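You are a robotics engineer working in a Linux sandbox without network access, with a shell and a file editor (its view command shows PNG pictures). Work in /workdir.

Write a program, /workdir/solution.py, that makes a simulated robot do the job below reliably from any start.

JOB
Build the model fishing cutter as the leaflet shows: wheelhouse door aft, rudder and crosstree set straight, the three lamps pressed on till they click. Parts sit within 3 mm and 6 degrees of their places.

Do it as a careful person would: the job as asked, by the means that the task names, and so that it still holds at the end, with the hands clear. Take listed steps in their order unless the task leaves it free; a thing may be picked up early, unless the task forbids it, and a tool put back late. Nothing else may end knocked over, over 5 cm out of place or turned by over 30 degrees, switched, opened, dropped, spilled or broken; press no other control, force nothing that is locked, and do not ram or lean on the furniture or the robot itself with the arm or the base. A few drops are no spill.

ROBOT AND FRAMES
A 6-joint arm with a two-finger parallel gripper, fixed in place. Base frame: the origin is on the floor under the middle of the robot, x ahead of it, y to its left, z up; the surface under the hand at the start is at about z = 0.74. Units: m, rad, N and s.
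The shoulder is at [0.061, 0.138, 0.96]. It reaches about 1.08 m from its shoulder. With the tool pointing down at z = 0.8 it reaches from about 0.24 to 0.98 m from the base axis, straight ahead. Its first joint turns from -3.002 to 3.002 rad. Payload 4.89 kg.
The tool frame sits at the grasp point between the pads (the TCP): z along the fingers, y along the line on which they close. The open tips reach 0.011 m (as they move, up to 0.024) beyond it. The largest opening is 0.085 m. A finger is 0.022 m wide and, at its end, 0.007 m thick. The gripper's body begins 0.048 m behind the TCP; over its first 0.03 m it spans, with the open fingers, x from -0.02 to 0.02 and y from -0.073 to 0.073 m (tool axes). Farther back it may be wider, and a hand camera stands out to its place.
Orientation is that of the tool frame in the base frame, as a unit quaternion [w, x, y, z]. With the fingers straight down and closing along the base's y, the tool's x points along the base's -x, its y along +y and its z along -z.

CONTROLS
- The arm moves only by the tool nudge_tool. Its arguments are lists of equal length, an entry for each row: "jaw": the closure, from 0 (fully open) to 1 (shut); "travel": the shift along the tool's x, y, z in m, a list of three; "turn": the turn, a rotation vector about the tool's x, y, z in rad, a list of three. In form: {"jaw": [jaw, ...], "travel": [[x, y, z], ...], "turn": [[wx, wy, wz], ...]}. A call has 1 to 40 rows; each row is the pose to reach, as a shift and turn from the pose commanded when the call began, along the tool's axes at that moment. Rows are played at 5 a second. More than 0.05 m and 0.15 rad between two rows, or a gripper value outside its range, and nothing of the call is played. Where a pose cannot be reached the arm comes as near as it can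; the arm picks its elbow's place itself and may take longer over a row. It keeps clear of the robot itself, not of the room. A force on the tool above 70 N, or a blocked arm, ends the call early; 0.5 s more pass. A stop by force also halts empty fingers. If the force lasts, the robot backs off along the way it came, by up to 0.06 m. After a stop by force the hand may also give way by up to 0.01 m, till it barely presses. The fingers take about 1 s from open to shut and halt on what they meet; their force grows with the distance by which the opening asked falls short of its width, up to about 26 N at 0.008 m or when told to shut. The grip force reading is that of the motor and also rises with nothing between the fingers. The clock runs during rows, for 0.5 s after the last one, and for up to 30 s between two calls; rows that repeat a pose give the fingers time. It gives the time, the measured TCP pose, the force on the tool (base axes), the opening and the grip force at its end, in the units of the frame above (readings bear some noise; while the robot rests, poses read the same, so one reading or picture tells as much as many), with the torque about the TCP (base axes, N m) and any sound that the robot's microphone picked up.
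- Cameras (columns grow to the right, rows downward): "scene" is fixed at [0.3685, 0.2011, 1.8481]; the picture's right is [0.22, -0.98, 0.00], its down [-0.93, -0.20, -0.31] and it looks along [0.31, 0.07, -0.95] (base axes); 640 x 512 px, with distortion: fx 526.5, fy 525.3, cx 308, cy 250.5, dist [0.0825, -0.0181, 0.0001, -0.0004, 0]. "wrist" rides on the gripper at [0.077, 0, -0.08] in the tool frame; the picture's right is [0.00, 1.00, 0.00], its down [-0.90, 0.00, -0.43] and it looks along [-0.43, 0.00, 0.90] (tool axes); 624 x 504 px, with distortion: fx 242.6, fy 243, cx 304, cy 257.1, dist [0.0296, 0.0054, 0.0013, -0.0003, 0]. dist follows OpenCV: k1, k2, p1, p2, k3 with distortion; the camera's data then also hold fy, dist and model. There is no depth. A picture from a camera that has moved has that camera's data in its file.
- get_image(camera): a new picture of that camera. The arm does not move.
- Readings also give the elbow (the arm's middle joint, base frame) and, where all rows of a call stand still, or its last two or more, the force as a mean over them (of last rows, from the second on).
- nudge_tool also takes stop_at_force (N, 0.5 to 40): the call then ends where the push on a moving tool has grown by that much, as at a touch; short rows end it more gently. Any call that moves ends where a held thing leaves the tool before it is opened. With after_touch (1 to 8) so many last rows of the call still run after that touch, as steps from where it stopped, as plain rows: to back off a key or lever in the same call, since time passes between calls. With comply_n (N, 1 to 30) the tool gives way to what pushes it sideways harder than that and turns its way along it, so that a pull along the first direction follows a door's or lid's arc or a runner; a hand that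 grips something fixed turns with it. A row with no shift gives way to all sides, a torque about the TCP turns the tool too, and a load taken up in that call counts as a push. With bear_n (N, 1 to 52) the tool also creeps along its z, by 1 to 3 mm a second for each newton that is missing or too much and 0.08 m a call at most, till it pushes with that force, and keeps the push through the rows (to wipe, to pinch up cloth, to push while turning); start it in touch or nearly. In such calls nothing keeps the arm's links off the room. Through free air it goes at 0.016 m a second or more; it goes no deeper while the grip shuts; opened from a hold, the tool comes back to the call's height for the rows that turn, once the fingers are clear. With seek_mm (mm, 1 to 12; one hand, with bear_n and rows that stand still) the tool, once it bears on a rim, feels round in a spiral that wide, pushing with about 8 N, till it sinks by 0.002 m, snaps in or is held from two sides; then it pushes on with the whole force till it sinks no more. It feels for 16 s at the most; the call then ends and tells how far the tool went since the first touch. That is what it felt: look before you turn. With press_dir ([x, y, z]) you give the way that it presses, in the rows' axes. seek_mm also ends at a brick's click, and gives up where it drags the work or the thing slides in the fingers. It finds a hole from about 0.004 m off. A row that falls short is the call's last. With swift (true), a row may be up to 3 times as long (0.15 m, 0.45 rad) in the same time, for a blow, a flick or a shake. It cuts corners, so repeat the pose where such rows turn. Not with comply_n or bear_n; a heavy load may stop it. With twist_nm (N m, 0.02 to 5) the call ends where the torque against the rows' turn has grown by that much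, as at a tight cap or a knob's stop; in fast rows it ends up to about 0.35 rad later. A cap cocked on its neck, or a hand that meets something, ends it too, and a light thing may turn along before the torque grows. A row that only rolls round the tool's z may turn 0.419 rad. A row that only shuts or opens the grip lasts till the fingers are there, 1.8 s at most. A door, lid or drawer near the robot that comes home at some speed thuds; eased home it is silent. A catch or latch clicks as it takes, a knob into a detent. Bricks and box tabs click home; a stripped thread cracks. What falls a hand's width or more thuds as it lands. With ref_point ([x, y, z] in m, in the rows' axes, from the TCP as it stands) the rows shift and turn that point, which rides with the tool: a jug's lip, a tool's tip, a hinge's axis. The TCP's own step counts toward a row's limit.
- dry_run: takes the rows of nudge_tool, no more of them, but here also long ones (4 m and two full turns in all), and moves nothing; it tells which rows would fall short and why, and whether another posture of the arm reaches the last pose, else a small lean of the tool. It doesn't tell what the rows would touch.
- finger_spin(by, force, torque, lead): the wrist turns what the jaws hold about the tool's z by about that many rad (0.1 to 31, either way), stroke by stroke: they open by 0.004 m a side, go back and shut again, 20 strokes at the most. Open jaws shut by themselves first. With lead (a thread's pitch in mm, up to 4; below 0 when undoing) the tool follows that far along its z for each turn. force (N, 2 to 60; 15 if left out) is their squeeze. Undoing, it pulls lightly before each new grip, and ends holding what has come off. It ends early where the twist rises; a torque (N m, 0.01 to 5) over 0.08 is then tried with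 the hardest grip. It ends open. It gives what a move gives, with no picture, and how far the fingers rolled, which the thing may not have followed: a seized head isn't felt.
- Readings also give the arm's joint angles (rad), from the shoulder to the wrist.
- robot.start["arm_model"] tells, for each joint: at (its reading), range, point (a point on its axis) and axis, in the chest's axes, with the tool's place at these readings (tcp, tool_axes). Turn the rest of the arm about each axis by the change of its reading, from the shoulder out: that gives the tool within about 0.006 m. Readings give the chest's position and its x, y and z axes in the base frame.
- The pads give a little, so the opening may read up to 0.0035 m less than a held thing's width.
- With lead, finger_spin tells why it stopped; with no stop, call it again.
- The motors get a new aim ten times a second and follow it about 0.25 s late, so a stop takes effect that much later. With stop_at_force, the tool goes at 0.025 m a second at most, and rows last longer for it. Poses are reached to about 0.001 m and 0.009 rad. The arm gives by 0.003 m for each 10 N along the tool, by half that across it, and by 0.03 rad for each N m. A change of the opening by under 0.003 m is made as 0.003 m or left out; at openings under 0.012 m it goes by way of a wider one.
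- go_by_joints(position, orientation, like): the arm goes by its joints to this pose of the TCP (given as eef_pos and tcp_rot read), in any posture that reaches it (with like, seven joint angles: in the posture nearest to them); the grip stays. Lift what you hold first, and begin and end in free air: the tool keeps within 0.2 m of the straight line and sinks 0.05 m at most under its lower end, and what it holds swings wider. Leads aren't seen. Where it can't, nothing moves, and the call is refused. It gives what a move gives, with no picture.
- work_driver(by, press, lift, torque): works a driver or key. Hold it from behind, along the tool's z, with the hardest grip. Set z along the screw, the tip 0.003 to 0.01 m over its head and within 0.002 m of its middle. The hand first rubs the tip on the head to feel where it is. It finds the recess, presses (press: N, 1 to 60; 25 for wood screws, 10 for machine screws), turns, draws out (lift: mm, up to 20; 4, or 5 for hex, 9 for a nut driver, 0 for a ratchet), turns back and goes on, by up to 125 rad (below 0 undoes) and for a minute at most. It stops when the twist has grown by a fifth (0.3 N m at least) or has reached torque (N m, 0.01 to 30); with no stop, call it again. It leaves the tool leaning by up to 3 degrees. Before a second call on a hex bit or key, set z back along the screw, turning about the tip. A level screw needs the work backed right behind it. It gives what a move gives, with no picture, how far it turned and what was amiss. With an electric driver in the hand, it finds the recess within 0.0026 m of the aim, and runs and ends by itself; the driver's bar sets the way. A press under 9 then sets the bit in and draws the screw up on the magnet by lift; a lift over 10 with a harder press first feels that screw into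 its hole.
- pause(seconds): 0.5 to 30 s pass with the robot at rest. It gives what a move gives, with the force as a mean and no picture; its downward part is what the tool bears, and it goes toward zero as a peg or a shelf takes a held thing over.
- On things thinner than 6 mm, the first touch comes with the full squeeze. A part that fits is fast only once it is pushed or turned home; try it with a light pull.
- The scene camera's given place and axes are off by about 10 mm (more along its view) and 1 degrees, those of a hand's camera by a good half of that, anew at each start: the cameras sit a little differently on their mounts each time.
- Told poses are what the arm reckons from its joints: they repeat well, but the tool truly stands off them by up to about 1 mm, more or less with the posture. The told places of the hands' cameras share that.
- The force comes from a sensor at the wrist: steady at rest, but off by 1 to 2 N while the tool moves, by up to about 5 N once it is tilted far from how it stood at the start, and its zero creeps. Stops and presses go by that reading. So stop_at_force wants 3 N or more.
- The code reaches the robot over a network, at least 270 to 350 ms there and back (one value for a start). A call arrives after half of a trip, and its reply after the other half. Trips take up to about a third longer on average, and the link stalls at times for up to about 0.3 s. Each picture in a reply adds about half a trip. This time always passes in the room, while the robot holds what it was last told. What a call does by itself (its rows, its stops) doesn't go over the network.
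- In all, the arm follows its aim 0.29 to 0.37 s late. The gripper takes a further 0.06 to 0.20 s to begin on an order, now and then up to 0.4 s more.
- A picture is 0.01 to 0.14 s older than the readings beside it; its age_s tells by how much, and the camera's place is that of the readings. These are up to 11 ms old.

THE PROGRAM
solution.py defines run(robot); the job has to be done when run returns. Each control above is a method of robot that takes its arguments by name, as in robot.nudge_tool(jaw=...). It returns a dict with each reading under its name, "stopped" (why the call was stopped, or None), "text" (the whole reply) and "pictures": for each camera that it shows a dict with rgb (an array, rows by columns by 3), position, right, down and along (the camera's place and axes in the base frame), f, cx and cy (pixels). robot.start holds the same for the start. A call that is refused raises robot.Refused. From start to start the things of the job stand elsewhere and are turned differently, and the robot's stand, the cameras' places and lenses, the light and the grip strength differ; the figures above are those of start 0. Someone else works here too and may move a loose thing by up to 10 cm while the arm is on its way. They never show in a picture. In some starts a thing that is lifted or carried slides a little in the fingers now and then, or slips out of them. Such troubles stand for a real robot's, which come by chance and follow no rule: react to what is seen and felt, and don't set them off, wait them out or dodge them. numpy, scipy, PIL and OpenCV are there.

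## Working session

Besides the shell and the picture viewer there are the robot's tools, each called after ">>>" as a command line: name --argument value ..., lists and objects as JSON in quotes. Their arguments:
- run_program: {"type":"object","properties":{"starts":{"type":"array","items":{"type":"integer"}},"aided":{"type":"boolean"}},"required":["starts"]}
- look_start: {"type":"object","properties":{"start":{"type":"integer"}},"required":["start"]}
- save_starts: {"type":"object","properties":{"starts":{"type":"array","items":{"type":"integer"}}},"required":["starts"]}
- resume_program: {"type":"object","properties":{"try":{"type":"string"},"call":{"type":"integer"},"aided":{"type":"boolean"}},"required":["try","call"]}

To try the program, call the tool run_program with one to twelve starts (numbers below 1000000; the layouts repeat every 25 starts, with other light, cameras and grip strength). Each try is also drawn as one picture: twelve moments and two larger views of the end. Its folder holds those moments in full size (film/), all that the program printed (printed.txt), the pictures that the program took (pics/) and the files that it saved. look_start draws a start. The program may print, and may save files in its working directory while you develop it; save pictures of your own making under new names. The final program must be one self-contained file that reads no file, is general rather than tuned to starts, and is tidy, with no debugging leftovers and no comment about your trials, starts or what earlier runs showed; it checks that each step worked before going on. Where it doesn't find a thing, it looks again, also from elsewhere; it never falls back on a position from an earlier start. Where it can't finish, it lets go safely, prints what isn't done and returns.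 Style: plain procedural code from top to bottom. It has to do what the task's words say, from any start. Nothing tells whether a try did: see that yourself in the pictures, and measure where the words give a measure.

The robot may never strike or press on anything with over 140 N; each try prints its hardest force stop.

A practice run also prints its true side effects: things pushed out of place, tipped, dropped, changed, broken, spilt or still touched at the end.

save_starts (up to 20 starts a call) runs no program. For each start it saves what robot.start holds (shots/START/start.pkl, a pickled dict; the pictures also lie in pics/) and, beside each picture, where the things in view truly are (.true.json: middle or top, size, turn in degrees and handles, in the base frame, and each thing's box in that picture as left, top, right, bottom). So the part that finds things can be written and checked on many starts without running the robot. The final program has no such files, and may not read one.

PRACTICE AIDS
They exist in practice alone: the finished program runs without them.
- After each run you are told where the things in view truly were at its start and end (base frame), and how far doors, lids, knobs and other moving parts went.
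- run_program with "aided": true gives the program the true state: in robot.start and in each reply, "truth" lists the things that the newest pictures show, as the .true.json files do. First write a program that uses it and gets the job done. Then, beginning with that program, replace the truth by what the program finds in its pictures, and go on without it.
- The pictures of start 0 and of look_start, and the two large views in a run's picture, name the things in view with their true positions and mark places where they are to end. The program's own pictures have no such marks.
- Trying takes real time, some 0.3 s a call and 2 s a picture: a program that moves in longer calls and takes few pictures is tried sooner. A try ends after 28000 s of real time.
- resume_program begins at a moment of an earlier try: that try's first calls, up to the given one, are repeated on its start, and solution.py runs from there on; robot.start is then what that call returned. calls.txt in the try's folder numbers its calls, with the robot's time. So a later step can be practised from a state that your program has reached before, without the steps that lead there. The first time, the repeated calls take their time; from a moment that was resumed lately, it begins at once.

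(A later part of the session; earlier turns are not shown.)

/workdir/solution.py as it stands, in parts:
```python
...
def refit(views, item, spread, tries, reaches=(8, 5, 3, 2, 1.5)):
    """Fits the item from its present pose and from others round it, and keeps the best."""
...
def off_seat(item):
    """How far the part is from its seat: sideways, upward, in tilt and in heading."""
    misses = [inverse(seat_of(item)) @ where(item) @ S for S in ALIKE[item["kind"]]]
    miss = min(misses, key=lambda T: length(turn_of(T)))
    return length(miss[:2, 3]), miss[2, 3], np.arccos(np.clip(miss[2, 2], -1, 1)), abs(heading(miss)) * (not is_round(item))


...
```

```bash
cd /workdir && sed -n 860,1280p solution.py
```

```text
def likeliest(found, count):
    found = sorted((guess for guess in found if guess[0] > 0.02), key=lambda guess: -guess[0])
    return [guess for guess in found[:count] if guess[0] > 0.4 * found[0][0]]


def guesses(views, item, ways):
    """The likeliest poses of the item, resting on the table in one of these ways: likeness, pose and its freedom."""
    body, samples, found = item["shape"], paint(item), []
    spacing = np.clip(body["radius"] / 5, 5, 30)
    spots = table_grid(spacing)
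    for rest in ways:
        upper = samples[samples[:, 3:6] @ rest[2, :3] > -0.3]
        middle = carry(rest, upper[upper[:, 3:6] @ rest[2, :3] > 0.3, :3]).mean(0)
        points = np.c_[spots, np.full(len(spots), state["table"] + middle[2])]
        shown, surprise = np.sum([probe(view, points)[:2] for view in views], 0)
        seeds = points[np.argsort(-surprise / (shown + 0.5))[:min(500, np.sum(surprise > 0.3 * shown + 0.1))]]
        turned = [pose(turn=(0, 0, a)) @ shifted(rest, -middle) for a in np.arange(16) * np.pi / 8]
        poses = np.tile(turned, (len(seeds), 1, 1))
        poses[:, :3, 3] += np.repeat(seeds, len(turned), 0)
        score, middles = likeness(views, upper[:40], poses), poses[:, :3, :3] @ body["middle"] + poses[:, :3, 3]
        for _ in range(4):
            if score.max(initial=0) > 0:
                best = score.argmax()
                found.append(climb(views, samples, poses[best], FLAT * np.r_[[0.6 * spacing] * 3, [0.25] * 3]) + (FLAT,))
                score[length(middles - middles[best]) < body["radius"]] = 0
    return likeliest(found, 6)


def loose_guesses(views, item):
    """The same for a part that lies on or leans against other things, near where it was last."""
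    samples, spots = paint(item), table_grid(5)
    spots = spots[np.argsort(length(spots - item["pose"][:2, 3]))[:5000]]
    points = np.vstack([np.c_[spots, np.full(len(spots), state["table"] + z)] for z in range(5, 190, 5)])
    shown = gain = 0
    for view in views:
        unlike = np.min([misfit(view["tones"], tone) for tone in np.unique(samples[:, 6:], axis=0)], 0)
        here, alike, _ = probe(dict(view, surprise=view["surprise"] - unlike), points)
        shown, gain = shown + here, gain + alike
    seeds, count = points[np.argsort(-gain / (shown + 1.5))[:400]], 16000
    poses = np.tile(np.eye(4), (count, 1, 1))
    poses[:, :3, :3] = Rotation.from_quat(CHANCE.normal(size=(count, 4))).as_matrix()
    poses[:, :3, 3] = CHANCE.choice(seeds, count) - np.einsum("nij,nj->ni", poses[:, :3, :3], CHANCE.choice(samples[:, :3], count))
    starts = list(poses[np.argsort(-likeness(views, samples[:40], poses))[:40]]) + [item["pose"]] + places_for(item)
    spread = np.r_[[item["shape"]["radius"] / 7] * 3, [0.3] * 3]
    found = likeliest([climb(views, samples[:100], T, spread) for T in starts], 16)
    found += [(0, T) for T in places_for(item)]
    return likeliest([climb(views, samples, T, spread / 2) + (LOOSE,) for _, T in found], 6)


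def match(views, item, found):
    """Fits the item's edges at each guess, turned every way. Keeps the best pose and returns the share of edges found."""
    body, samples, best = item["shape"], paint(item), (0, 0, item["pose"], None, None)
    slack = max(body["radius"] / 12, 3)
    reaches = (20, 14, 10, 7) * bool(slack > 8) + (5, 3, 2, 1.5)
    for (_, T, free), k in itertools.product(found, range(4)):
        spread = free * np.r_[[slack] * 3, [0.15] * 3]
        turn = UP * k * np.pi / 2 if free is FLAT else T[:3, k] * np.pi * (k < 3)
        score, item["pose"] = climb(views, samples, displaced(T, body["middle"], np.r_[0, 0, 0, turn]), spread)
        showing = best_views(views, item, 4)
        if score > 0.45 * found[0][0] and showing:
            share = np.mean(fit(showing, [item] + riders(item), [(item, 1.5 * spread)], reaches))
            rank = share + 0.3 * score / found[0][0] + 0.1 * (free is FLAT and share > FOUND)
            if over_table(item["pose"], body) > -4:
                best = max(best, (rank, share, item["pose"], showing, spread), key=lambda b: b[0])
    _, share, item["pose"], showing, spread = best
    for _ in range(3):
        if slack > 8 and 0 < share < FOUND + 0.1:
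            share = refit(showing, item, 0.7 * spread, 5, reaches)
    return share


def locate(views, item, enough):
    """Looks for a lost thing in the views: first the way it usually lies, then every way, on other things too."""
    kind, last = item["kind"], item["pose"]
    for view in views:
        explain(view)
    share = 0
    if not item["fell"] and kind not in RACKED:
        share = match(views, item, guesses(views, item, rests(kind)[:1] if "lamp" in kind else [np.eye(4)]))
    if share < FOUND and kind in GRIPS:
        item["pose"] = last
        share = match(views, item, likeliest(guesses(views, item, rests(kind)) + loose_guesses(views, item), 12))
    item["lost"] = share < enough
    if item["lost"]:
        item.update(pose=last, hint=item["pose"])


def calibrate(views, guess):
    """Finds the hull's pose and the camera's true seat on the hand from views at several rolls of the hand."""
    hull, camera = thing("plain hull", guess), state["camera"]
    samples = paint(hull)
    for view in views:
        explain(view)
    for along, turn in itertools.product((0, 20, -20), turns(2)):
        camera["pose"] = CAMERA_MOUNT @ pose((0, 0, along))
        seen = [climb([view], samples, guess @ turn, FLAT * (20, 20, 0, 0, 0, 0.1))[1] for view in views]
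        slopes = np.vstack([np.c_[np.eye(2), -view["hand"][:2, :2]] for view in views])
        x, y, dx, dy = np.linalg.lstsq(slopes, np.concatenate([T[:2, 3] for T in seen]), rcond=None)[0]
        hull["pose"] = pose((x, y, state["table"]), (0, 0, np.angle(sum(np.exp(1j * heading(T)) for T in seen))))
        camera["pose"] = shifted(camera["pose"], (dx, dy, 0))
        share = fit(views, [hull], [(camera, MOUNT_PLAY), (hull, (15, 15, 1, 0, 0, 0.1))], (24, 20, 16, 12, 10, 8, 6, 4, 3, 2))[0]
        if share > FOUND:
            return hull["pose"]
    camera["pose"] = CAMERA_MOUNT
    return None


# ---------------------------------------------------------------- looking over the table


def polar(bearing, radius, z):
    return state["shoulder"] * (1, 1, 0) + (radius * np.cos(bearing), radius * np.sin(bearing), z)


def free_width():
    return None if state["held"] else FULL_WIDTH


def look_over(turn):
    """Views of the whole table. Each further turn takes them from other places."""
    bearings = [b for b in np.radians(np.arange(-150, 150, 2)) if inside_table(polar(b, 700, 0)) > 0] or [-1, 1]
    near, far = ((570, 0), (830, 1.5)) if turn % 2 == 0 else ((620, -2.6), (850, -1.5))
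    views = []
    for (radius, roll), shares in ((near, (0.83, 0.5, 0.17)), (far, (0.15, 0.38, 0.62, 0.85))):
        for share in shares:
            point = polar(np.interp(share, (0, 1), (bearings[0], bearings[-1])) + 0.04 * turn, radius, state["table"] + 295)
            go(drawn_in(hand_at(point + UP * 110 * bool(state["held"]), -UP, roll)), free_width())
            views.append(look())
    return views


def facing(target, pointing, roll, distance):
    """A hand pose from which the camera has the target in the open part of its picture."""
    T = hand_at(target, pointing, roll)
    for _ in range(3):
        T = hand_at(target - T[:3, :3] @ carry(CAMERA_MOUNT, (0, -0.15 * distance, distance)), pointing, roll)
    return drawn_in(T)


def look_round(target, distance=260):
    """Views of one place from four sides."""
    held, points, views = state["held"], obstacles(), []
    body = hand_with(free_width() or state["width"], held, held and held["pose"])
    out = unit((target - state["shoulder"]) * (1, 1, 0))
    left = np.cross(UP, out)
    for roll, tilt in ((2.5, 0 * out), (0.8, 0.45 * left), (-0.8, 0.45 * out), (-2.5, -0.45 * left)):
        for farther in range(0, 200, 30):
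            T = facing(target, tilt - UP, roll, distance + farther)
            if reachable(T) and clearance(T, body, points) > 25 and over_table(T, body) > 70:
                go(T, free_width())
                views.append(look())
                break
    return views


def take_stock(views, enough):
    """Checks the things on the table against the views, and looks in them for those that are lost."""
    for item in known():
        showing = best_views(views, item, 3) if item["on"] is None and item["kind"] != "leaflet" else []
        if showing:
            last = item["pose"]
            shares = fit(showing, [item] + riders(item), [(item, FLAT * (2, 2, 0, 0, 0, 0.05))])
            share = max(shares[0], np.mean(shares))
            if share < SEEN:
                item.update(pose=last, lost=True)
    for item in sorted(state["kit"].values(), key=lambda item: (item["kind"] != "hull", -item["shape"]["radius"])):
        if item["lost"] and (item["kind"] == "hull" or not state["kit"]["hull"]["lost"]):
            locate(views, item, enough)


def search(wanted, views=()):
    """Looks till the wanted things are found: by turns round the place where one was last or seems to be, and all over the table."""
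    views = list(views)
    for turn in range(5):
        missing = [base_of(item) for item in wanted if is_lost(item)]
        if not missing:
            return
        if turn % 2:
            views = views[-11:] + look_over(turn // 2 + (len(views) > 4))
        elif turn or not views:
            x, y, _ = carry(missing[0]["hint" if turn else "pose"], missing[0]["shape"]["middle"])
            views = views[-11:] + look_round(np.array([x, y, state["table"] + 40]), 300 - 20 * turn)
        take_stock(views, FOUND - 0.03 * turn)
    missing = [item["kind"] for item in wanted if is_lost(item)]
    if missing:
        raise GiveUp("not found: " + ", ".join(missing))


def survey():
    """Finds the hull, trues the camera on it, and then finds everything else."""
    hull, leaflet, rack = (state["kit"][name] for name in ("hull", "leaflet", "rack"))
    scene = make_view(state["robot"].start["pictures"]["scene"])
    balance([scene])
    outline_table([scene])
    for turn in range(3):
        views = look_over(turn)
        state["gain"] *= balance(views)
        outline_table(views)
        for item in (hull, leaflet, rack):
            for view in views:
                explain(view)
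            found = guesses(views, item, [np.eye(4)])
            item.update(pose=found[0][1] if found else item["pose"], lost=not found)
        around = [] if hull["lost"] else look_round(carry(hull["pose"], (0, 0, 82)))
        hull["lost"] = leaflet["lost"] = rack["lost"] = True
        place = calibrate(around, hull["pose"]) if len(around) > 2 else None
        if place is not None:
            views += around
            hull.update(pose=place, lost=False)
            fit(views, [hull], [(state["camera"], MOUNT_PLAY), (hull, (5, 5, 1, 0, 0, 0.05))], (3, 2, 1.5, 1.5))
            state["table"] = hull["pose"][2, 3]
            outline_table(views)
            return search(list(state["kit"].values()), views)
    raise GiveUp("not found: hull")


# ---------------------------------------------------------------- how each part may be held


def grip(axis, x, z, width, lowest=1.5, cost=0.0, firm=True):
    """The pads close along this axis of the part, round a point of it, and stay so far above its foot."""
    return dict(frame=pose((x, 0, z), axis), width=width, lowest=lowest, cost=cost, firm=firm)


ACROSS, ALONG, ENDWISE = (0, 0, 0), (0, 0, np.pi / 2), (np.pi / 2, 0, 0)
LAMP_GRIPS = [grip(ACROSS, 0, 17.5, 14.6), grip(ENDWISE, 0, 11.8, 23.6, cost=6)]
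GRIPS = {"casing": [grip(ACROSS, 6, 14, 56), grip(ENDWISE, 0, 10, 20, cost=3)]
         + [grip((0, 0, a), 32, 33, 8, 22, cost=8, firm=False) for a in np.arange(4) * np.pi / 4],
         "wheelhouse": [grip(ACROSS, 0, 33, 49.5), grip(ALONG, 0, 33, 48, cost=0.5), grip(ENDWISE, 0, 20, 40.2, cost=3)],
         "roof": [grip(ACROSS, 0, 5, 58), grip(ALONG, 0, 5, 56, cost=0.2)],
         "funnel": [grip(ACROSS, 0, 36, 20), grip(ACROSS, 0, 22, 20, cost=0.5), grip(ENDWISE, 0, 24, 48, cost=3)],
         "hatch": [grip(ACROSS, 0, 12, 56, 8.5), grip(ALONG, 0, 12, 50, 8.5, 0.2)]
         + [grip((0, 0, a), 0, 25, 11, 17, cost=3) for a in np.arange(4) * np.pi / 4],
         "box": [grip(ACROSS, 0, 17, 48, 7), grip(ALONG, 0, 17, 28, 7, 0.2), grip(ENDWISE, 0, 11.5, 23, cost=3)],
         "capstan": [grip(ACROSS, 0, 20, 23), grip(ENDWISE, 0, 12.5, 25, cost=3)],
         "crosstree": [grip(ALONG, 0, 5, 14), grip(ACROSS, 0, 5, 68, cost=0.2), grip(ENDWISE, 0, 4.35, 8.7, cost=3)],
         "lifebuoy": [grip(ACROSS, 0, 5, 32.5, 1.0)],
         "red lamp": LAMP_GRIPS, "green lamp": LAMP_GRIPS, "yellow lamp": LAMP_GRIPS,
         "main mast": [grip(ACROSS, 0, 94, 11.5)],
         "mizzen mast": [grip(ACROSS, 0, 101, 11.6), grip(ALONG, 0, 32, 11.6, cost=1, firm=False)]
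         + [grip((0, 0, a), 0, 130, 5.8, cost=4) for a in np.arange(1, 4) * np.pi / 4],
         "flag": [grip(ACROSS, 0, 20, 14)] + [grip((0, 0, np.pi / 2 + a), -17.7, 18, 49.3, cost=3) for a in (-0.13, 0.13)],
         "rudder": [grip(ACROSS, -8, 12, 11.6, 3.5), grip(ALONG, -10.9, 12, 30.8, 3.5, 3)]}
OPEN_TO_LEAVE, STAND_OFF, MOST_LEAN, RACK_DEPTH = 9.0, 50.0, 1.12, 22
BITES = [dict(depth=10, opening=15, cost=0), dict(depth=3.5, opening=7, cost=5)]


def backed(T, by):
    return T @ pose((0, 0, -by))


def is_round(item):
    return len(ALIKE[item["kind"]]) > 4


def lean(T):
    return np.arccos(np.clip(-T[..., 2, 2], -1, 1))


def is_lying(T):
    return abs(T[2, 2]) < 0.85


def step_of(item):
    """What carries the part in the end, its place on that, and how far it slides on."""
    name = next(name for name, other in state["kit"].items() if other is item)
    _, carrier, at, depth = next(step for step in STEPS if step[0] == name)
    return state["kit"][carrier], at, depth


def seat_of(item):
    carrier, at, _ = step_of(item)
    return where(carrier) @ pose(at)


def rack_seats(item):
    return [where(state["kit"]["rack"]) @ RACKED[item["kind"]] @ S for S in turns(2) if item["kind"] in RACKED]


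def seated_hand(body, hold, width, depth, lowest, ups):
    """Raises a hand, given in the part's axes, till its pads clear what the part rests on."""
    tip = tip_reach(width)
    hand = backed(hold, tip - depth)
    for up in ups:
        floor = lowest if up[2] > 0.99 else (body["corners"] @ up).min() + 1.2
        hand = shifted(hand, up * max(0, floor - (carry(hand, [(-11, 0, tip), (11, 0, tip)]) @ up).min()))
    middle = carry(inverse(hand), hold[:3, 3])
    return hand if abs(middle[0]) < 10 and middle[2] < tip + 1.5 else None


def best_end(places, hand, width, opening, rise, points):
    """The place at which this hold leaves the arm most reach and the fingers most room, as (cost, place)."""
    ranked, shut, opened = [], hand_with(width), hand_with(min(width + opening, FULL_WIDTH))
    for P in places:
        T = P @ hand
        way = [T, backed(T, STAND_OFF), shifted(T, UP * rise)]
        if all(reachable(W) for W in way) and over_table(T, shut) > 0.3:
            _, stretch, roll = posture(way[1])
            ranked.append((0.15 * roll ** 2 + (max(0, stretch - 770) / 25) ** 2, P, way))
    best = (np.inf, None)
    for cost, P, way in sorted(ranked, key=lambda r: r[0]):
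        if cost < best[0]:
            gap = min([clearance(way[0], shut, points)] + [clearance(W, opened, points) for W in way])
            if gap > 1:
                best = min(best, (cost + (max(0, 6 - gap) / 4) ** 2, P), key=lambda b: b[0])
    return best


def upright_holds(places, hold):
    """Those of the places at which the pads close most nearly level and the hand comes from above."""
    hands = places @ hold
    slope = np.abs(hands[:, 2, 1]) + 9 * (lean(hands) > MOST_LEAN)
    return places[slope < min(slope.min() + 0.05, 0.3)]


def plan_hold(item, start, ends, rise, seating):
    """The best way to hold the item on its way from the start to one of the ends, or None."""
    kind, points, best = item["kind"], obstacles(item), dict(cost=np.inf)
    alike, pitches = np.array(ALIKE[kind]), np.radians(sorted(np.arange(-172.5, 181, 7.5), key=abs))
    firsts, lasts = start @ alike, np.vstack([end @ alike for end in ends])
    for bite, choice, pitch, side in itertools.product(BITES, GRIPS[kind], pitches, turns(1 + len(alike) % 2)):
        cost = bite["cost"] + choice["cost"] + item["doubt"] * CHANCE.random()
        if cost > best["cost"] or seating and not choice["firm"]:
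            continue
        hold, width = choice["frame"] @ side @ pose(turn=(0, pitch, 0)) @ pose(turn=(np.pi, 0, 0)), choice["width"]
        starts, stops = upright_holds(firsts, hold), upright_holds(lasts, hold)
        if not len(starts) or not len(stops):
            continue
        cost += 3 * lean(starts[0] @ hold) ** 2 + (12 if seating else 3) * lean(stops[0] @ hold) ** 2
        hand = seated_hand(item["shape"], hold, width, bite["depth"], choice["lowest"], [starts[0][2, :3], stops[0][2, :3]])
        if hand is None or cost > best["cost"]:
            continue
        take_cost, take = best_end(starts, hand, width, bite["opening"], 35 * bool(rise), points)
        if cost + take_cost < best["cost"]:
            leave_cost, leave = best_end(stops, hand, width, OPEN_TO_LEAVE, rise + 12 * bool(rise), points)
            if cost + take_cost + leave_cost < best["cost"]:
                turned = inverse(start) @ take
                best = dict(cost=cost + take_cost + leave_cost, hand=turned @ hand, end=leave @ inverse(turned),
                            width=width, opening=bite["opening"])
    return best if best["cost"] < np.inf else None


def free_spots(item, count):
    """Spots on the table, in easy reach and with room round them."""
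    spots = table_grid(30)
    radius = length(spots - state["shoulder"][:2])
    spots = spots[(inside_table(spots) > 60 + item["shape"]["radius"]) & (radius > 430) & (radius < 800)]
    room = np.minimum(KDTree(obstacles(item)[:, :2]).query(spots)[0], inside_table(spots)) - item["shape"]["radius"]
    room = np.minimum(room, 110)
    score = room - 0.04 * length(spots - where(item)[:2, 3]) + 10 * CHANCE.normal(size=len(spots))
    return spots[np.argsort(-score)[:count]]


def on_table(spots, rest):
    return [pose((x, y, state["table"]), (0, 0, a)) @ rest for x, y in spots for a in np.arange(8) * np.pi / 4]


def plan_seating(item, start):
    """The best way from the start to the part's seat or, for a lying part that has none, to the rack. Or None."""
    carrier, _, depth = step_of(item)
    plan, extra = plan_hold(item, start, [seat_of(item)], depth, True), 0
    if plan is None and item["kind"] in RACKED and is_lying(start):
        carrier, depth = state["kit"]["rack"], RACK_DEPTH
        plan, extra = plan_hold(item, start, rack_seats(item), depth, True), 5
    return plan and dict(plan, cost=plan["cost"] + extra, carrier=carrier, seat=inverse(where(carrier)) @ plan["end"], depth=depth)


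def plan_regrip(item):
    """A move to a free spot, best one from which the part can then be taken to its seat, or None."""
    spots, best = free_spots(item, 2), None
    for rest in sorted(rests(item["kind"]), key=lambda T: -T[2, 2]):
        if plan_hold(item, where(item), on_table(spots, rest), 20, False):
            for end in on_table(spots, rest)[::8 if is_round(item) and abs(rest[2, 2]) > 0.9 else 1]:
                plan = plan_hold(item, where(item), [end], 20, False)
                if plan and (best is None or plan["cost"] < best["cost"]):
                    onward = plan_seating(item, plan["end"])
                    plan["cost"] += onward["cost"] if onward else 100 + 20 * CHANCE.random()
                    best = plan if best is None or plan["cost"] < best["cost"] else best
    return best and dict(best, carrier=None, seat=best["end"], depth=0)


def pinch(surface, closing):
    """A random hand pose that closes along this direction on points of a part's surface: cost, pose and width, or None."""
    level = unit(np.cross(closing, UP))
    pitch = CHANCE.normal() * 0.45
    pointing = np.cross(closing, level) * np.cos(pitch) + level * np.sin(pitch)
    T = pose(CHANCE.choice(surface))
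    T[:3, :3] = np.column_stack([np.cross(closing, pointing), closing, pointing])
    x, y, z = carry(inverse(T), surface).T
    between = (np.abs(x) < 10) & (z < 0.5) & (z > -30)
    low, high = y[between].min(), y[between].max()
    left, right = (np.c_[x, z][between & (np.abs(y - side) < 0.8)] for side in (low, high))
    opposed = left[KDTree(right).query(left)[0] < 2.5]
    if not len(opposed) or high - low > FULL_WIDTH - 6:
        return None
    cost = lean(T) ** 2 + 3 / len(opposed) + length(opposed.mean(0) - (x.mean(), z.mean())) / 12
    return cost, T @ pose((0, (low + high) / 2, 2.5 - tip_reach(high - low))), high - low


def plan_rescue(item):
    """Any grip by which a part that lies awkwardly can be lifted clear, or None."""
    T, points = where(item), obstacles(item)
    surface = carry(T, skin(item["shape"]))
    axes = np.vstack([(T @ S)[:3, :3].T for S in ALIKE[item["kind"]]])
    axes = np.vstack([axes, -axes])[np.abs(np.tile(axes[:, 2], 2)) < 0.75]
    grips = [found for found in (pinch(surface, axis) for axis in CHANCE.choice(axes, 3000)) if found and reachable(found[1])]
    for least in (1.5, 0, -1.5):
        for _, hand, width in sorted(grips, key=lambda found: found[0]):
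            opened, way = hand_with(width + 6), [hand, backed(hand, 20), backed(hand, STAND_OFF), shifted(hand, UP * 35)]
            if (over_table(hand, hand_with(width)) > 0 and clearance(hand, opened, surface) > 1.5
                    and all(reachable(W) and clearance(W, opened, points) > least for W in way)):
                return dict(hand=inverse(T) @ hand, width=width, opening=6)
    return None


def plan_move(item):
    """The next move of the part, or None. A lying part is stood up on the table first, if that makes it easier to seat."""
    plan = plan_seating(item, where(item))
    detour = plan_regrip(item) if plan is None or is_lying(where(item)) else None
    return detour if detour and (plan is None or detour["cost"] + 0.5 < plan["cost"]) else plan
```

```bash
cd /workdir && sed -n 1280,1700p solution.py
```

```text
# ---------------------------------------------------------------- taking and fitting one part

IN_HAND, ON_SEAT = np.array([1.0, 0.3, 0.6, 0.01, 0.02, 0.01]), np.array([1.5, 1.5, 1, 0.025, 0.025, 0.06])
HULL_PLAY, NEAR = (1.5, 1.5, 0.5, 0, 0, 0.006), (5, 3, 2, 1.5)
SWIVELS, ON_MASTS = ("rudder", "flag", "crosstree"), ("flag", "crosstree", "yellow lamp")
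TAPS = [np.sqrt(k + 1.5) * np.array([np.cos(2.4 * k), np.sin(2.4 * k), 0]) for k in range(18)]


def places_for(item):
    """Poses off the table at which a part may be: on its way onto its seat, or in the rack."""
    return [shifted(seat_of(item), UP * rise) for rise in (0, step_of(item)[2])] + rack_seats(item)


def off_seat(item):
    """How far the part is from its seat: sideways, upward, in tilt and in heading."""
    misses = [inverse(seat_of(item)) @ where(item) @ S for S in ALIKE[item["kind"]]]
    miss = min(misses, key=lambda T: length(turn_of(T)))
    return length(miss[:2, 3]), miss[2, 3], np.arccos(np.clip(miss[2, 2], -1, 1)), abs(heading(miss)) * (not is_round(item))


def sits_right(item, slack=0.0):
    """What can swivel is set straighter than it has to be, unless that was tried twice."""
    sideways, height, tilt, twist = off_seat(item)
    angle = 0.055 + 0.015 * min(item["nudged"], 2) if item["kind"] in SWIVELS else 0.1
    straight_enough = twist < angle and tilt < (angle if item["kind"] == "flag" else 0.11)
    return straight_enough and sideways < 2.8 + slack and -4 - slack < height < 2.5 + slack


def attach(item, carrier):
    item.update(pose=inverse(where(carrier)) @ where(item) if carrier else where(item), on=carrier)


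def lose(item, why):
    item.update(pose=where(item), on=None, lost=True, fell=True)
    raise Mishap(why)


def is_aboard(item):
    return base_of(item) is state["kit"]["hull"]


def check_base(view, base):
    """Trues the hull's or the rack's pose on a near view. Returns whether it is still there."""
    last = base["pose"]
    share = fit([view], [base], [(base, HULL_PLAY)], (7,) + NEAR)[0]
    if share < 0.6:
        base["pose"] = last
        share = refit([view], base, FLAT * (6, 6, 0, 0, 0, 0.04), 8)
    if share < 0.5:
        base.update(pose=last, lost=True)
    return not base["lost"]


def true_up(views, item, spread, wide_spread, reaches=NEAR):
    """Fits the part near its pose, and farther round if it doesn't show well there. Returns the share of edges found."""
    last = item["pose"]
    best = (refit(views, item, spread, 1, reaches), item["pose"])
    if best[0] < FOUND:
        item["pose"] = last
        best = max(best, (refit(views, item, wide_spread, 10) - 0.1, item["pose"]), key=lambda b: b[0])
    item["pose"] = best[1]
    return best[0]


def side_view():
    """One more view, with the hand rolled where it stands, if there is room for that."""
    body, points = hand_with(state["width"]), obstacles()
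    for roll in (0.9, -0.9):
        way = straight(state["hand"], state["hand"] @ pose(turn=(0, 0, roll)))
        if all(reachable(T) and clearance(T, body, points) > 5 for T in way):
            play(way + way[-1:])
            return [look()]
    return []


def check_capstan(view, item):
    """Turns the capstan's pose over if it has to be. Both ends look alike, but its light rim is low if it stands upright."""
    middle = carry(where(item), item["shape"]["middle"])
    x, y, _ = eye(view) - middle
    angles, heights = np.meshgrid(np.arctan2(y, x) + np.linspace(-0.7, 0.7, 15), np.arange(-11.5, 1, 3))
    light = colour_at(view, pixels(view, middle + np.dstack([11.4 * np.cos(angles), 11.4 * np.sin(angles), heights])))
    upright = light.mean((1, 2)) @ (-0.5, 1, 0, -1, 0.5)
    if abs(where(item)[2, 2]) > 0.95 and upright * where(item)[2, 2] < -15:
        item["pose"] = item["pose"] @ displaced(np.eye(4), item["shape"]["middle"], np.r_[0, 0, 0, np.pi, 0, 0])


def confirm(item):
    """Trues a part's pose from near by, and gives it up for lost if it doesn't show there."""
    views, last = [look()], item["pose"]
    if item["on"] and not check_base(views[0], base_of(item)):
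        raise Mishap(f"the {base_of(item)['kind']} has moved")
    if item["kind"] == "flag":
        views += side_view()
    resting = item["on"] is None and carry(last, item["shape"]["corners"])[:, 2].min() < state["table"] + 3
    spread = np.array([3, 3, 0.3, 0, 0, 0.1]) if resting else ON_SEAT
    share = true_up(views, item, spread, 2 * spread, (8,) * bool(resting) + NEAR)
    if share < SEEN:
        item["pose"] = last
        lose(item, f"the {item['kind']} is not where it was")
    if item["kind"] == "capstan" and item["fell"]:
        check_capstan(views[0], item)


def take(item, plan):
    """Looks at the part from near by and grips it."""
    width, expected = min(plan["width"] + plan["opening"], FULL_WIDTH), where(item) @ plan["hand"]
    if not go(backed(expected, STAND_OFF), width):
        lose(item, f"the way to the {item['kind']} is blocked")
    confirm(item)
    grasp = where(item) @ plan["hand"]
    if length(grasp[:3, 3] - expected[:3, 3]) > 6 or length(turn_of(inverse(expected) @ grasp)) > 0.2:
        raise Mishap(f"the {item['kind']} has shifted")
    if item["kind"] == "flag" and is_lying(where(item)):
        # Its cloth is so thin that the tips have to go right down to the table.
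        grasp = shifted(grasp, -UP * 3)
    play(straight(state["hand"], backed(grasp, 35), 5) + straight(backed(grasp, 35), grasp, 4) + [grasp], stop_at_force=6)
    if length(grasp[:3, 3] - state["hand"][:3, 3]) < 3:
        set_width(0)
        if abs(state["width"] - plan["width"] + 0.3) < 3:
            off = carry(inverse(state["hand"]), grasp[:3, 3])
            item.update(pose=shifted(inverse(plan["hand"]), off * (1, 0, 1)), on="hand")
            state.update(held=item, grip=state["width"], hold=item["pose"])
            return
        set_width(width)
    slide(backed(grasp, STAND_OFF), 8)
    lose(item, f"the fingers missed the {item['kind']}")


def lift(item, carrier):
    """Draws the part off what carried it, or up from the table."""
    rise = 35 if carrier is None or carrier["kind"] == "rack" else step_of(item)[2] + 15
    way = UP if carrier is None else where(item)[:3, 2] * np.sign(where(item)[2, 2])
    slide(drawn_in(shifted(state["hand"], way * rise)), 8 if carrier is None else 4)


def sight(item, carrier):
    """Sees where the seat is and whether the part has slid in the fingers. Returns whether the carrier is still there."""
    view, best = look(), (-1, None)
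    if not check_base(view, base_of(carrier)):
        return False
    if carrier["on"]:
        share = refit([view], carrier, ON_SEAT * (1 if "mast" in carrier["kind"] else 0.4), 1, NEAR)
    for slid in (0, 2.5, 5, 7.5, 10, -2.5):
        if best[0] < 0.65:
            item["pose"] = shifted(state["hold"], -slid * unit(view["hand"][2, :3] * (1, 0, 1)))
            best = max(best, (refit([view], item, IN_HAND, 1, (4, 3, 2, 1.5)) - 0.13 * bool(slid), item["pose"]), key=lambda b: b[0])
    item["pose"] = best[1]
    return True


def above(item, goal):
    """How far the held part's lower end is from its place at the goal, along the base axes."""
    foot = np.array([0, 0, 0 if goal[2, 2] > 0 else item["shape"]["corners"][:, 2].max()])
    return carry(where(item), foot) - carry(goal, foot)


def lower(item, goal, depth):
    """Lowers the held part till it touches, slowly at the seat's mouth and bottom. Returns its height over the seat."""
    off = above(item, goal)
    levels = [off[2]]
    while levels[-1] > -10:
        levels.append(levels[-1] - (1 if levels[-1] < 7 or abs(levels[-1] - depth) < 6 else 3.5))
    sideways = off * (1, 1, 0) * (off[2] > depth + 1)
    play([shifted(state["hand"], UP * (level - off[2]) - sideways) for level in levels], stop_at_force=4)
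    return above(item, goal)[2]


def find_way_in(item, goal, depth):
    """Lowers the part into its seat, feeling for the way in if it lands on the rim. Returns whether it went in."""
    enough, height = min(0.48 * depth, 5), lower(item, goal, depth)
    # A mast sways along with what slides on its tip, so there the part is lifted and tried a little aside.
    for aside in TAPS if item["kind"] in ON_MASTS else ():
        if height > depth - 3:
            slide(shifted(state["hand"], UP * 3.5), 2)
            height = lower(item, shifted(goal, aside), depth)
    for reach in (2, 4):
        if height > enough and not (item["kind"] in ON_MASTS and height > depth - 3):
            play([state["hand"]] * 2, bear_n=8, seek_mm=reach, press_dir=(-state["hand"][2, :3]).tolist())
            height = above(item, goal)[2]
            if enough < height < depth - 1.5:
                height = lower(item, goal, depth)
    return -7 < height < 0.48 * depth


def click_on(item):
    """Pushes the held lamp down, harder each time, till it is heard to click."""
    for force in (11, 16, 22, 28):
        if "snap" not in state["sounds"]:
            way = state["hand"][:3, :3] @ (state["hand"][2, :3] * (0.5, 0.5, 1))
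            slide(shifted(state["hand"], -way / way[2] * (force / 2 + 3)), 1, stop_at_force=force)
    item["clicked"] = "snap" in state["sounds"]


def brace_flag(item):
    """Draws the held flag aft against its pin, so that it has no room to droop, and eases off so the mast won't spring."""
    ahead = unit(where(item)[:3, 0] * (1, 1, 0))
    slide(where(item) @ pose(turn=(0, 0.02, 0)) @ inverse(item["pose"]))
    slide(shifted(state["hand"], -7 * ahead), 0.5, stop_at_force=3)
    slide(shifted(state["hand"], 4.5 * ahead), 0.5)


def push_home(item, goal, depth):
    state["sounds"] = ""
    if not find_way_in(item, goal, depth):
        return False
    if "lamp" in item["kind"]:
        click_on(item)
    if item["kind"] == "flag":
        brace_flag(item)
    return True


def let_go(item, carrier, goal):
    """Opens the fingers, backs off and sees how the part has come to rest."""
    state["held"] = None
    item.update(pose=goal, on=None)
    attach(item, carrier)
    set_width(state["grip"] + OPEN_TO_LEAVE)
    slide(backed(state["hand"], STAND_OFF), 10)
    confirm(item)


def put(item, carrier, seat, depth):
    """Brings the held part to a pose on the carrier, or on the table, and leaves it there. Returns whether it did."""

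    def goal():
        return where(carrier) @ seat if carrier else seat

    def hand_for(rise):
        return shifted(goal(), UP * rise) @ inverse(item["pose"])

    for _ in range(3 if carrier else 1):
        if carrier and is_lost(carrier):
            search([carrier])
        if not reachable(hand_for(depth + 10)) or clearance(hand_for(0), hand_with(state["width"]), obstacles()) < -1:
            return False
        if length(hand_for(depth + 10)[:3, 3] - state["hand"][:3, 3]) > 25 and not go(drawn_in(hand_for(depth + 35))):
            back_off()
            return False
        slide(hand_for(depth + 10), 4, stop_at_force=5)
        if carrier and not sight(item, carrier):
            continue
        slide(hand_for(depth + 5), 3, stop_at_force=5)
        if push_home(item, goal(), depth) if carrier else lower(item, goal(), 0) < 12:
            let_go(item, carrier, goal())
            return True
        slide(shifted(state["hand"], UP * max(depth + 10 - above(item, goal())[2], 5)), 4)
    return False


def back_off():
    slide(drawn_in(shifted(state["hand"], UP * 30)), 10)


def set_aside(item):
    """Puts the held part down: back in the rack, or on a free spot of the table."""
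    hand, item["doubt"] = inverse(item["pose"]), item["doubt"] + 1
    if item["kind"] in RACKED and put(item, state["kit"]["rack"], RACKED[item["kind"]], RACK_DEPTH):
        return
    spots, points = free_spots(item, 3), obstacles()
    for rest in sorted(rests(item["kind"]), key=lambda T: -T[2, 2]):
        places = upright_holds(np.vstack([T @ np.array(ALIKE[item["kind"]]) for T in on_table(spots, rest)]), hand)
        place = best_end(places, hand, state["grip"], OPEN_TO_LEAVE, 20, points)[1]
        if place is not None and put(item, None, place, 0):
            return
    spot = hand_at(np.r_[spots[0], state["table"]], -UP, 0)
    go(shifted(spot, UP * (40 - over_table(spot, hand_with(state["width"], item, item["pose"])))))
    slide(shifted(state["hand"], -UP * 50), 2, stop_at_force=4)
    item.update(pose=where(item), on=None, lost=True, fell=True)
    state["held"] = None
    set_width(state["grip"] + 30)
    slide(backed(state["hand"], 70), 12)


def press(item):
    """Presses a lamp down with the shut fingertips."""
    top, points = carry(where(item), (0, 0, 23.7)), obstacles(item)
    out = unit((top - state["shoulder"]) * (1, 1, 0))
    for tilt, roll in itertools.product((0, 0.2, 0.4, 0.6), (0, 0.8, -0.8, 1.6, -1.6)):
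        T = backed(hand_at(top, tilt * out - UP, roll), tip_reach(0))
        if reachable(shifted(T, UP * 30)) and clearance(shifted(T, -UP * 3), hand_with(0), points) > 1.5:
            if go(shifted(T, UP * 30), 0) and not slide(shifted(T, UP * 7), 4, stop_at_force=4):
                state["sounds"] = ""
                if slide(shifted(T, -UP * 6), 1, stop_at_force=4):
                    slide(shifted(state["hand"], -UP * 22), 1, stop_at_force=35)
                item["clicked"] = "snap" in state["sounds"]
            slide(backed(T, STAND_OFF), 8)
            return confirm(item)


def nudge(item):
    """Grips a part that is on its seat but not right, sets it straight and pushes it home. Returns whether there was room."""
    carrier, _, depth = step_of(item)
    plan = plan_hold(item, where(item), [seat_of(item)], 0, True)
    if plan:
        seat = inverse(where(carrier)) @ plan["end"]
        take(item, plan)
        item["nudged"] += 1
        goal = where(carrier) @ seat
        slide(shifted(goal, UP * max(above(item, goal)[2], 1)) @ inverse(item["pose"]), 2, stop_at_force=10)
        push_home(item, goal, depth)
        let_go(item, carrier, goal)
    return bool(plan)


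def move(item):
    """Takes the part to its seat, or to a place from which it can be taken there."""
    plan = plan_move(item)
    hold, stood_on = plan or plan_rescue(item), item["on"]
    if hold is None:
        lose(item, f"there is no room to grip the {item['kind']}")
    take(item, hold)
    if plan:
        lift(item, stood_on)
    else:
        slide(backed(state["hand"], STAND_OFF), 6)
    if not (plan and put(item, plan["carrier"], plan["seat"], plan["depth"])):
        set_aside(item)
        lose(item, f"the {item['kind']} was set aside")


def fit_part(item):
    """Brings one part to its seat, and begins anew after each mishap. Returns whether it got there."""
    carrier, _, depth = step_of(item)
    pushes = 0
    for attempt in range(14):
        try:
            search([carrier, item])
            sideways, height, tilt, twist = off_seat(item)
            if not (sideways < 4 and tilt < 0.2 and -4 < height < depth - 1):
                move(item)
                continue
            attach(item, carrier)
            if "lamp" in item["kind"]:
                if item["clicked"] or pushes > 1 and height < 1.5:
                    return True
                press(item)
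            elif sits_right(item):
                return True
            elif pushes > 1 and height > 2.5:
                move(item)
            elif not nudge(item):
                break
            pushes += 1
        except Mishap as mishap:
            item["doubt"] += 0.5
            back_off()
    return is_aboard(item)


# ---------------------------------------------------------------- the job


def inspect():
    """Looks at the boat from all sides, and trues the poses of the parts on it."""
    hull = state["kit"]["hull"]
    views = look_round(carry(hull["pose"], (-120, 0, 130)), 230) + look_round(carry(hull["pose"], (80, 0, 130)), 230)
    fit(views, [hull], [(hull, HULL_PLAY)])
    for item in riders(hull):
        # A box hardly shows under another, and it is right if that one is.
        last, showing = item["pose"], [] if item["kind"] == "box" and riders(item) else best_views(views, item, 4)
        share = true_up(showing, item, ON_SEAT, ON_SEAT * (1, 1, 1, 1, 1, 4)) if showing else 1
        if share < 0.38:
            item.update(pose=where(item["on"]) @ last, on=None, lost=True, fell=True)


def not_right(names):
    parts = ((name, state["kit"][name]) for name in names)
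    return [name for name, item in parts
            if not (is_aboard(item) and sits_right(item, 1.2) and (item["clicked"] or "lamp" not in name))]


def build(names):
    """Fits these parts in their order, then looks the boat over and mends what is amiss."""
    for _ in range(3):
        for name in not_right(names):
            if not fit_part(state["kit"][name]):
                raise GiveUp(f"the {name} would not go in its place")
        inspect()
        if not not_right(names):
            return
    if not all(is_aboard(state["kit"][name]) for name in names):
        raise GiveUp("a part does not stay in its place")


def begin(robot):
    kit = {name: thing(name, np.eye(4)) for name in ("hull", "leaflet", "rack")}
    kit.update({name: thing(name.replace("upper ", ""), np.eye(4)) for name, *_ in STEPS})
    for name, item in kit.items():
        item.update(dict(pose=RACKED[name], on=kit["rack"]) if name in RACKED else dict(lost=True))
    state.update(robot=robot, kit=kit, camera=thing("camera", CAMERA_MOUNT, "hand"), table=740.0, gain=np.ones(3, np.float32),
                 shoulder=np.array(robot.start["chest position"]) * 1000 + (60, 0, 0), offset=np.zeros(3),
                 held=None, jaw=0.0, sounds="")
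    note(robot.start)


def run(robot):
    begin(robot)
    names, reason = [step[0] for step in STEPS], "not as it should be"
    try:
        survey()
        # The mizzen's boom bars the way to the rudder, so all that is below the masts is checked before they go up.
        build(names[:names.index("mizzen mast")])
        build(names)
    except (GiveUp, Mishap, robot.Refused) as error:
        reason = str(error)
    try:
        if state["held"]:
            set_aside(state["held"])
        go(drawn_in(shifted(state["hand"], UP * max(0, state["table"] + 330 - state["hand"][2, 3]))))
    except (GiveUp, Mishap, robot.Refused) as error:
        print(f"Could not draw back: {error}.")
    print(f"Not done ({reason}): {', '.join(not_right(names))}." if not_right(names) else "The cutter is built.")
```

```bash
cd /workdir/dev && grep -n "DEV\|DEDENT" p*.py | grep -v p9_dev | head -60; cat mk.py
```

```text
p3_arm.py:141:        log_play(reply, poses[len(rows) - 1], len(rows), options)  # DEV
p3_arm.py:204:    log("  go", end[:3, 3].round(), "height", round(height), "spare", round(best[0], 1), [round(g) for _, g in tight])  # DEV
p3_arm.py:211:            log("!! short", six(miss))  # DEV
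p3_arm.py:240:    keep(view, picture)  # DEV
p5_find.py:185:            log("      ", item["kind"], round(score, 2), round(share, 2), six(item["pose"]))  # DEV
p5_find.py:210:    log(" locate", kind, round(share, 2), six(item["pose"]))  # DEV
p5_find.py:227:        log("  calibrate", round(share, 2), np.round([dx, dy]))  # DEV
p6_survey.py:58:            log(" stock", item["kind"], len(showing), round(share, 2))  # DEV
p6_survey.py:107:            log(" hull", six(hull["pose"]), "camera", six(inverse(CAMERA_MOUNT) @ state["camera"]["pose"]), state["gain"])  # DEV
p7_build.py:50:    log("  base", base["kind"], round(share, 2), six(inverse(last) @ base["pose"]))  # DEV
p7_build.py:85:    log("  capstan", round(upright), where(item)[2, 2].round(2))  # DEV
p7_build.py:100:    log("  confirm", item["kind"], round(share, 2), six(inverse(last) @ item["pose"])); draw(views[-1], [item], "confirm")  # DEV
p7_build.py:147:        log("  carrier", carrier["kind"], round(share, 2), six(carrier["pose"]))  # DEV
p7_build.py:153:    log("  hover", item["kind"], round(best[0], 2), (carry(item["pose"], item["shape"]["middle"]) - carry(state["hold"], item["shape"]["middle"])).round(1), six(item["pose"] @ inverse(state["hold"]))[3:]); draw(view, [item, carrier], "hover")  # DEV
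p7_build.py:171:    log("  lowered", above(item, goal))  # DEV
p7_build.py:186:            log("  sought", above(item, goal))  # DEV
p7_build.py:199:            log("  pushed", force, state["hand"][:3, 3], state["sounds"])  # DEV
p7_build.py:207:    before = state["hand"][:3, 3]  # DEV
p7_build.py:210:    log("  drawn", state["hand"][:3, 3] - before, (state["hand"][:3, 3] - before) @ ahead)  # DEV
p7_build.py:297:                log("  pressed", state["hand"][:3, 3] - T[:3, 3], state["sounds"])  # DEV
p7_build.py:307:    log_plan(item, plan, "nudge")  # DEV
p7_build.py:322:    log_plan(item, plan, plan and plan["carrier"] and plan["carrier"]["kind"])  # DEV
p7_build.py:326:    log("  hold", round(hold["width"], 1), six(hold["hand"]))  # DEV
p7_build.py:342:        log("==", item["kind"], "attempt", attempt); snapshot(item)  # DEV
p7_build.py:346:            log("  off seat", np.round([sideways, height, tilt, twist], 2), item["clicked"])  # DEV
p7_build.py:363:            log("!! mishap:", mishap)  # DEV
p7_build.py:381:        log(" inspect", item["kind"], len(showing), round(share, 2), np.round(off_seat(item), 2))  # DEV
p7_build.py:417:    robot = counting(robot)  # DEV
p7_build.py:421:        if restore():  # DEV
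p7_build.py:422:            pass  # DEV
p7_build.py:423:        else:  # DEV
p7_build.py:424:            survey()  # DEDENT
p7_build.py:426:        if not is_aboard(state["kit"]["mizzen mast"]):  # DEV
p7_build.py:427:            build(names[:names.index("mizzen mast")])  # DEDENT
p7_build.py:438:    report()  # DEV
import sys,re
P=['p0_head.py','p1_models.py','p2_see.py','p3_arm.py','p5_find.py','p6_survey.py','p4_plan.py','p7_build.py']
src='\n'.join(open('/workdir/dev/'+f).read() for f in P)
if 'final' in sys.argv:
    out=[]
    for l in src.splitlines():
        if l.endswith('# DEV'): continue
        if l.endswith('# DEDENT'): l=l[4:-10]
        out.append(l)
    src='\n'.join(out)+'\n'
else:
    src+=open('/workdir/dev/p9_dev.py').read()
    if len(sys.argv)>1 and sys.argv[1].endswith('.pkl'): src+='RESUME = %r\n'%open(sys.argv[1],'rb').read()
if __name__=='__main__': open('/workdir/solution.py','w').write(src); compile(src,'s','exec'); print(len(src.splitlines()),'lines')
```

```bash
cd /workdir/dev && python - <<'E'
s=open('mk.py').read()
s=s.replace("""    src='\\n'.join(out)+'\\n'
""","""    src='\\n'.join(out)+'\\n'
    for a,b in (("share = refit([view], carrier,","refit([view], carrier,"),("for attempt in range(14)","for _ in range(14)"),("except Mishap as mishap:","except Mishap:")):
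        assert a in src, a
        src=src.replace(a,b)
    src=re.sub(r"\\n{4,}","\\n\\n\\n",src)
""")
open('mk.py','w').write(s)
E
python mk.py final && python - <<'E'
import ast,collections
src=open('/workdir/solution.py').read()
t=ast.parse(src)
loads=collections.Counter(n.id for n in ast.walk(t) if isinstance(n,ast.Name) and isinstance(n.ctx,ast.Load))
for n in t.body:
    if isinstance(n,(ast.FunctionDef,ast.ClassDef)) and not loads[n.name]: print('unused def',n.name)
    if isinstance(n,ast.Assign):
        for x in ast.walk(n.targets[0]):
            if isinstance(x,ast.Name) and isinstance(x.ctx,ast.Store) and not loads[x.id]: print('unused global',x.id)
import builtins
glob={n.name for n in t.body if isinstance(n,(ast.FunctionDef,ast.ClassDef))}|{x.id for n in t.body if isinstance(n,ast.Assign) for x in ast.walk(n) if isinstance(x,ast.Name) and isinstance(x.ctx,ast.Store)}|{'functools','itertools','cv2','np','CubicSpline','ConvexHull','KDTree','Rotation'}|set(dir(builtins))
for f in t.body:
    if isinstance(f,ast.FunctionDef):
        st={x.id for x in ast.walk(f) if isinstance(x,ast.Name) and isinstance(x.ctx,ast.Store)}
        ld={x.id for x in ast.walk(f) if isinstance(x,ast.Name) and isinstance(x.ctx,ast.Load)}
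        args={a.arg for x in ast.walk(f) if isinstance(x,ast.arguments) for a in x.args+x.kwonlyargs+[y for y in (x.vararg,x.kwarg) if y]}
        inner={x.name for x in ast.walk(f) if isinstance(x,(ast.FunctionDef,ast.ExceptHandler)) and x.name}
        if (st|args)-ld-{'_'}: print(f.name,'unused',(st|args)-ld-{'_'})
        if ld-st-args-glob-inner: print(f.name,'undefined',ld-st-args-glob-inner)
E
md5sum /workdir/solution.py; cp /workdir/solution.py /workdir/dev/final_v1.py
```

```text
1693 lines
unused def wrap
unused def run
fit_part unused {'twist'}
37b34c17d2a310cbf77f5927165b0537  /workdir/solution.py
```

```bash
cd /workdir/dev && grep -n "wrap(" *.py | head; python - <<'E'
s=open('mk.py').read()
s=s.replace('''("except Mishap as mishap:","except Mishap:"))''','''("except Mishap as mishap:","except Mishap:"),
                ("sideways, height, tilt, twist = off_seat(item)\\n            if not","sideways, height, tilt, _ = off_seat(item)\\n            if not"),
                ("def wrap(angle):\\n    return (angle + np.pi) % (2 * np.pi) - np.pi\\n\\n\\n",""))''')
open('mk.py','w').write(s)
E
python mk.py final; grep -n "wrap" /workdir/solution.py; md5sum /workdir/solution.py; cp /workdir/solution.py /workdir/dev/final_v1.py
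```

```text
final_v1.py:37:def wrap(angle):
p0_head.py:37:def wrap(angle):
1689 lines
66643e538a50f0b950b577338a665e26  /workdir/solution.py
```

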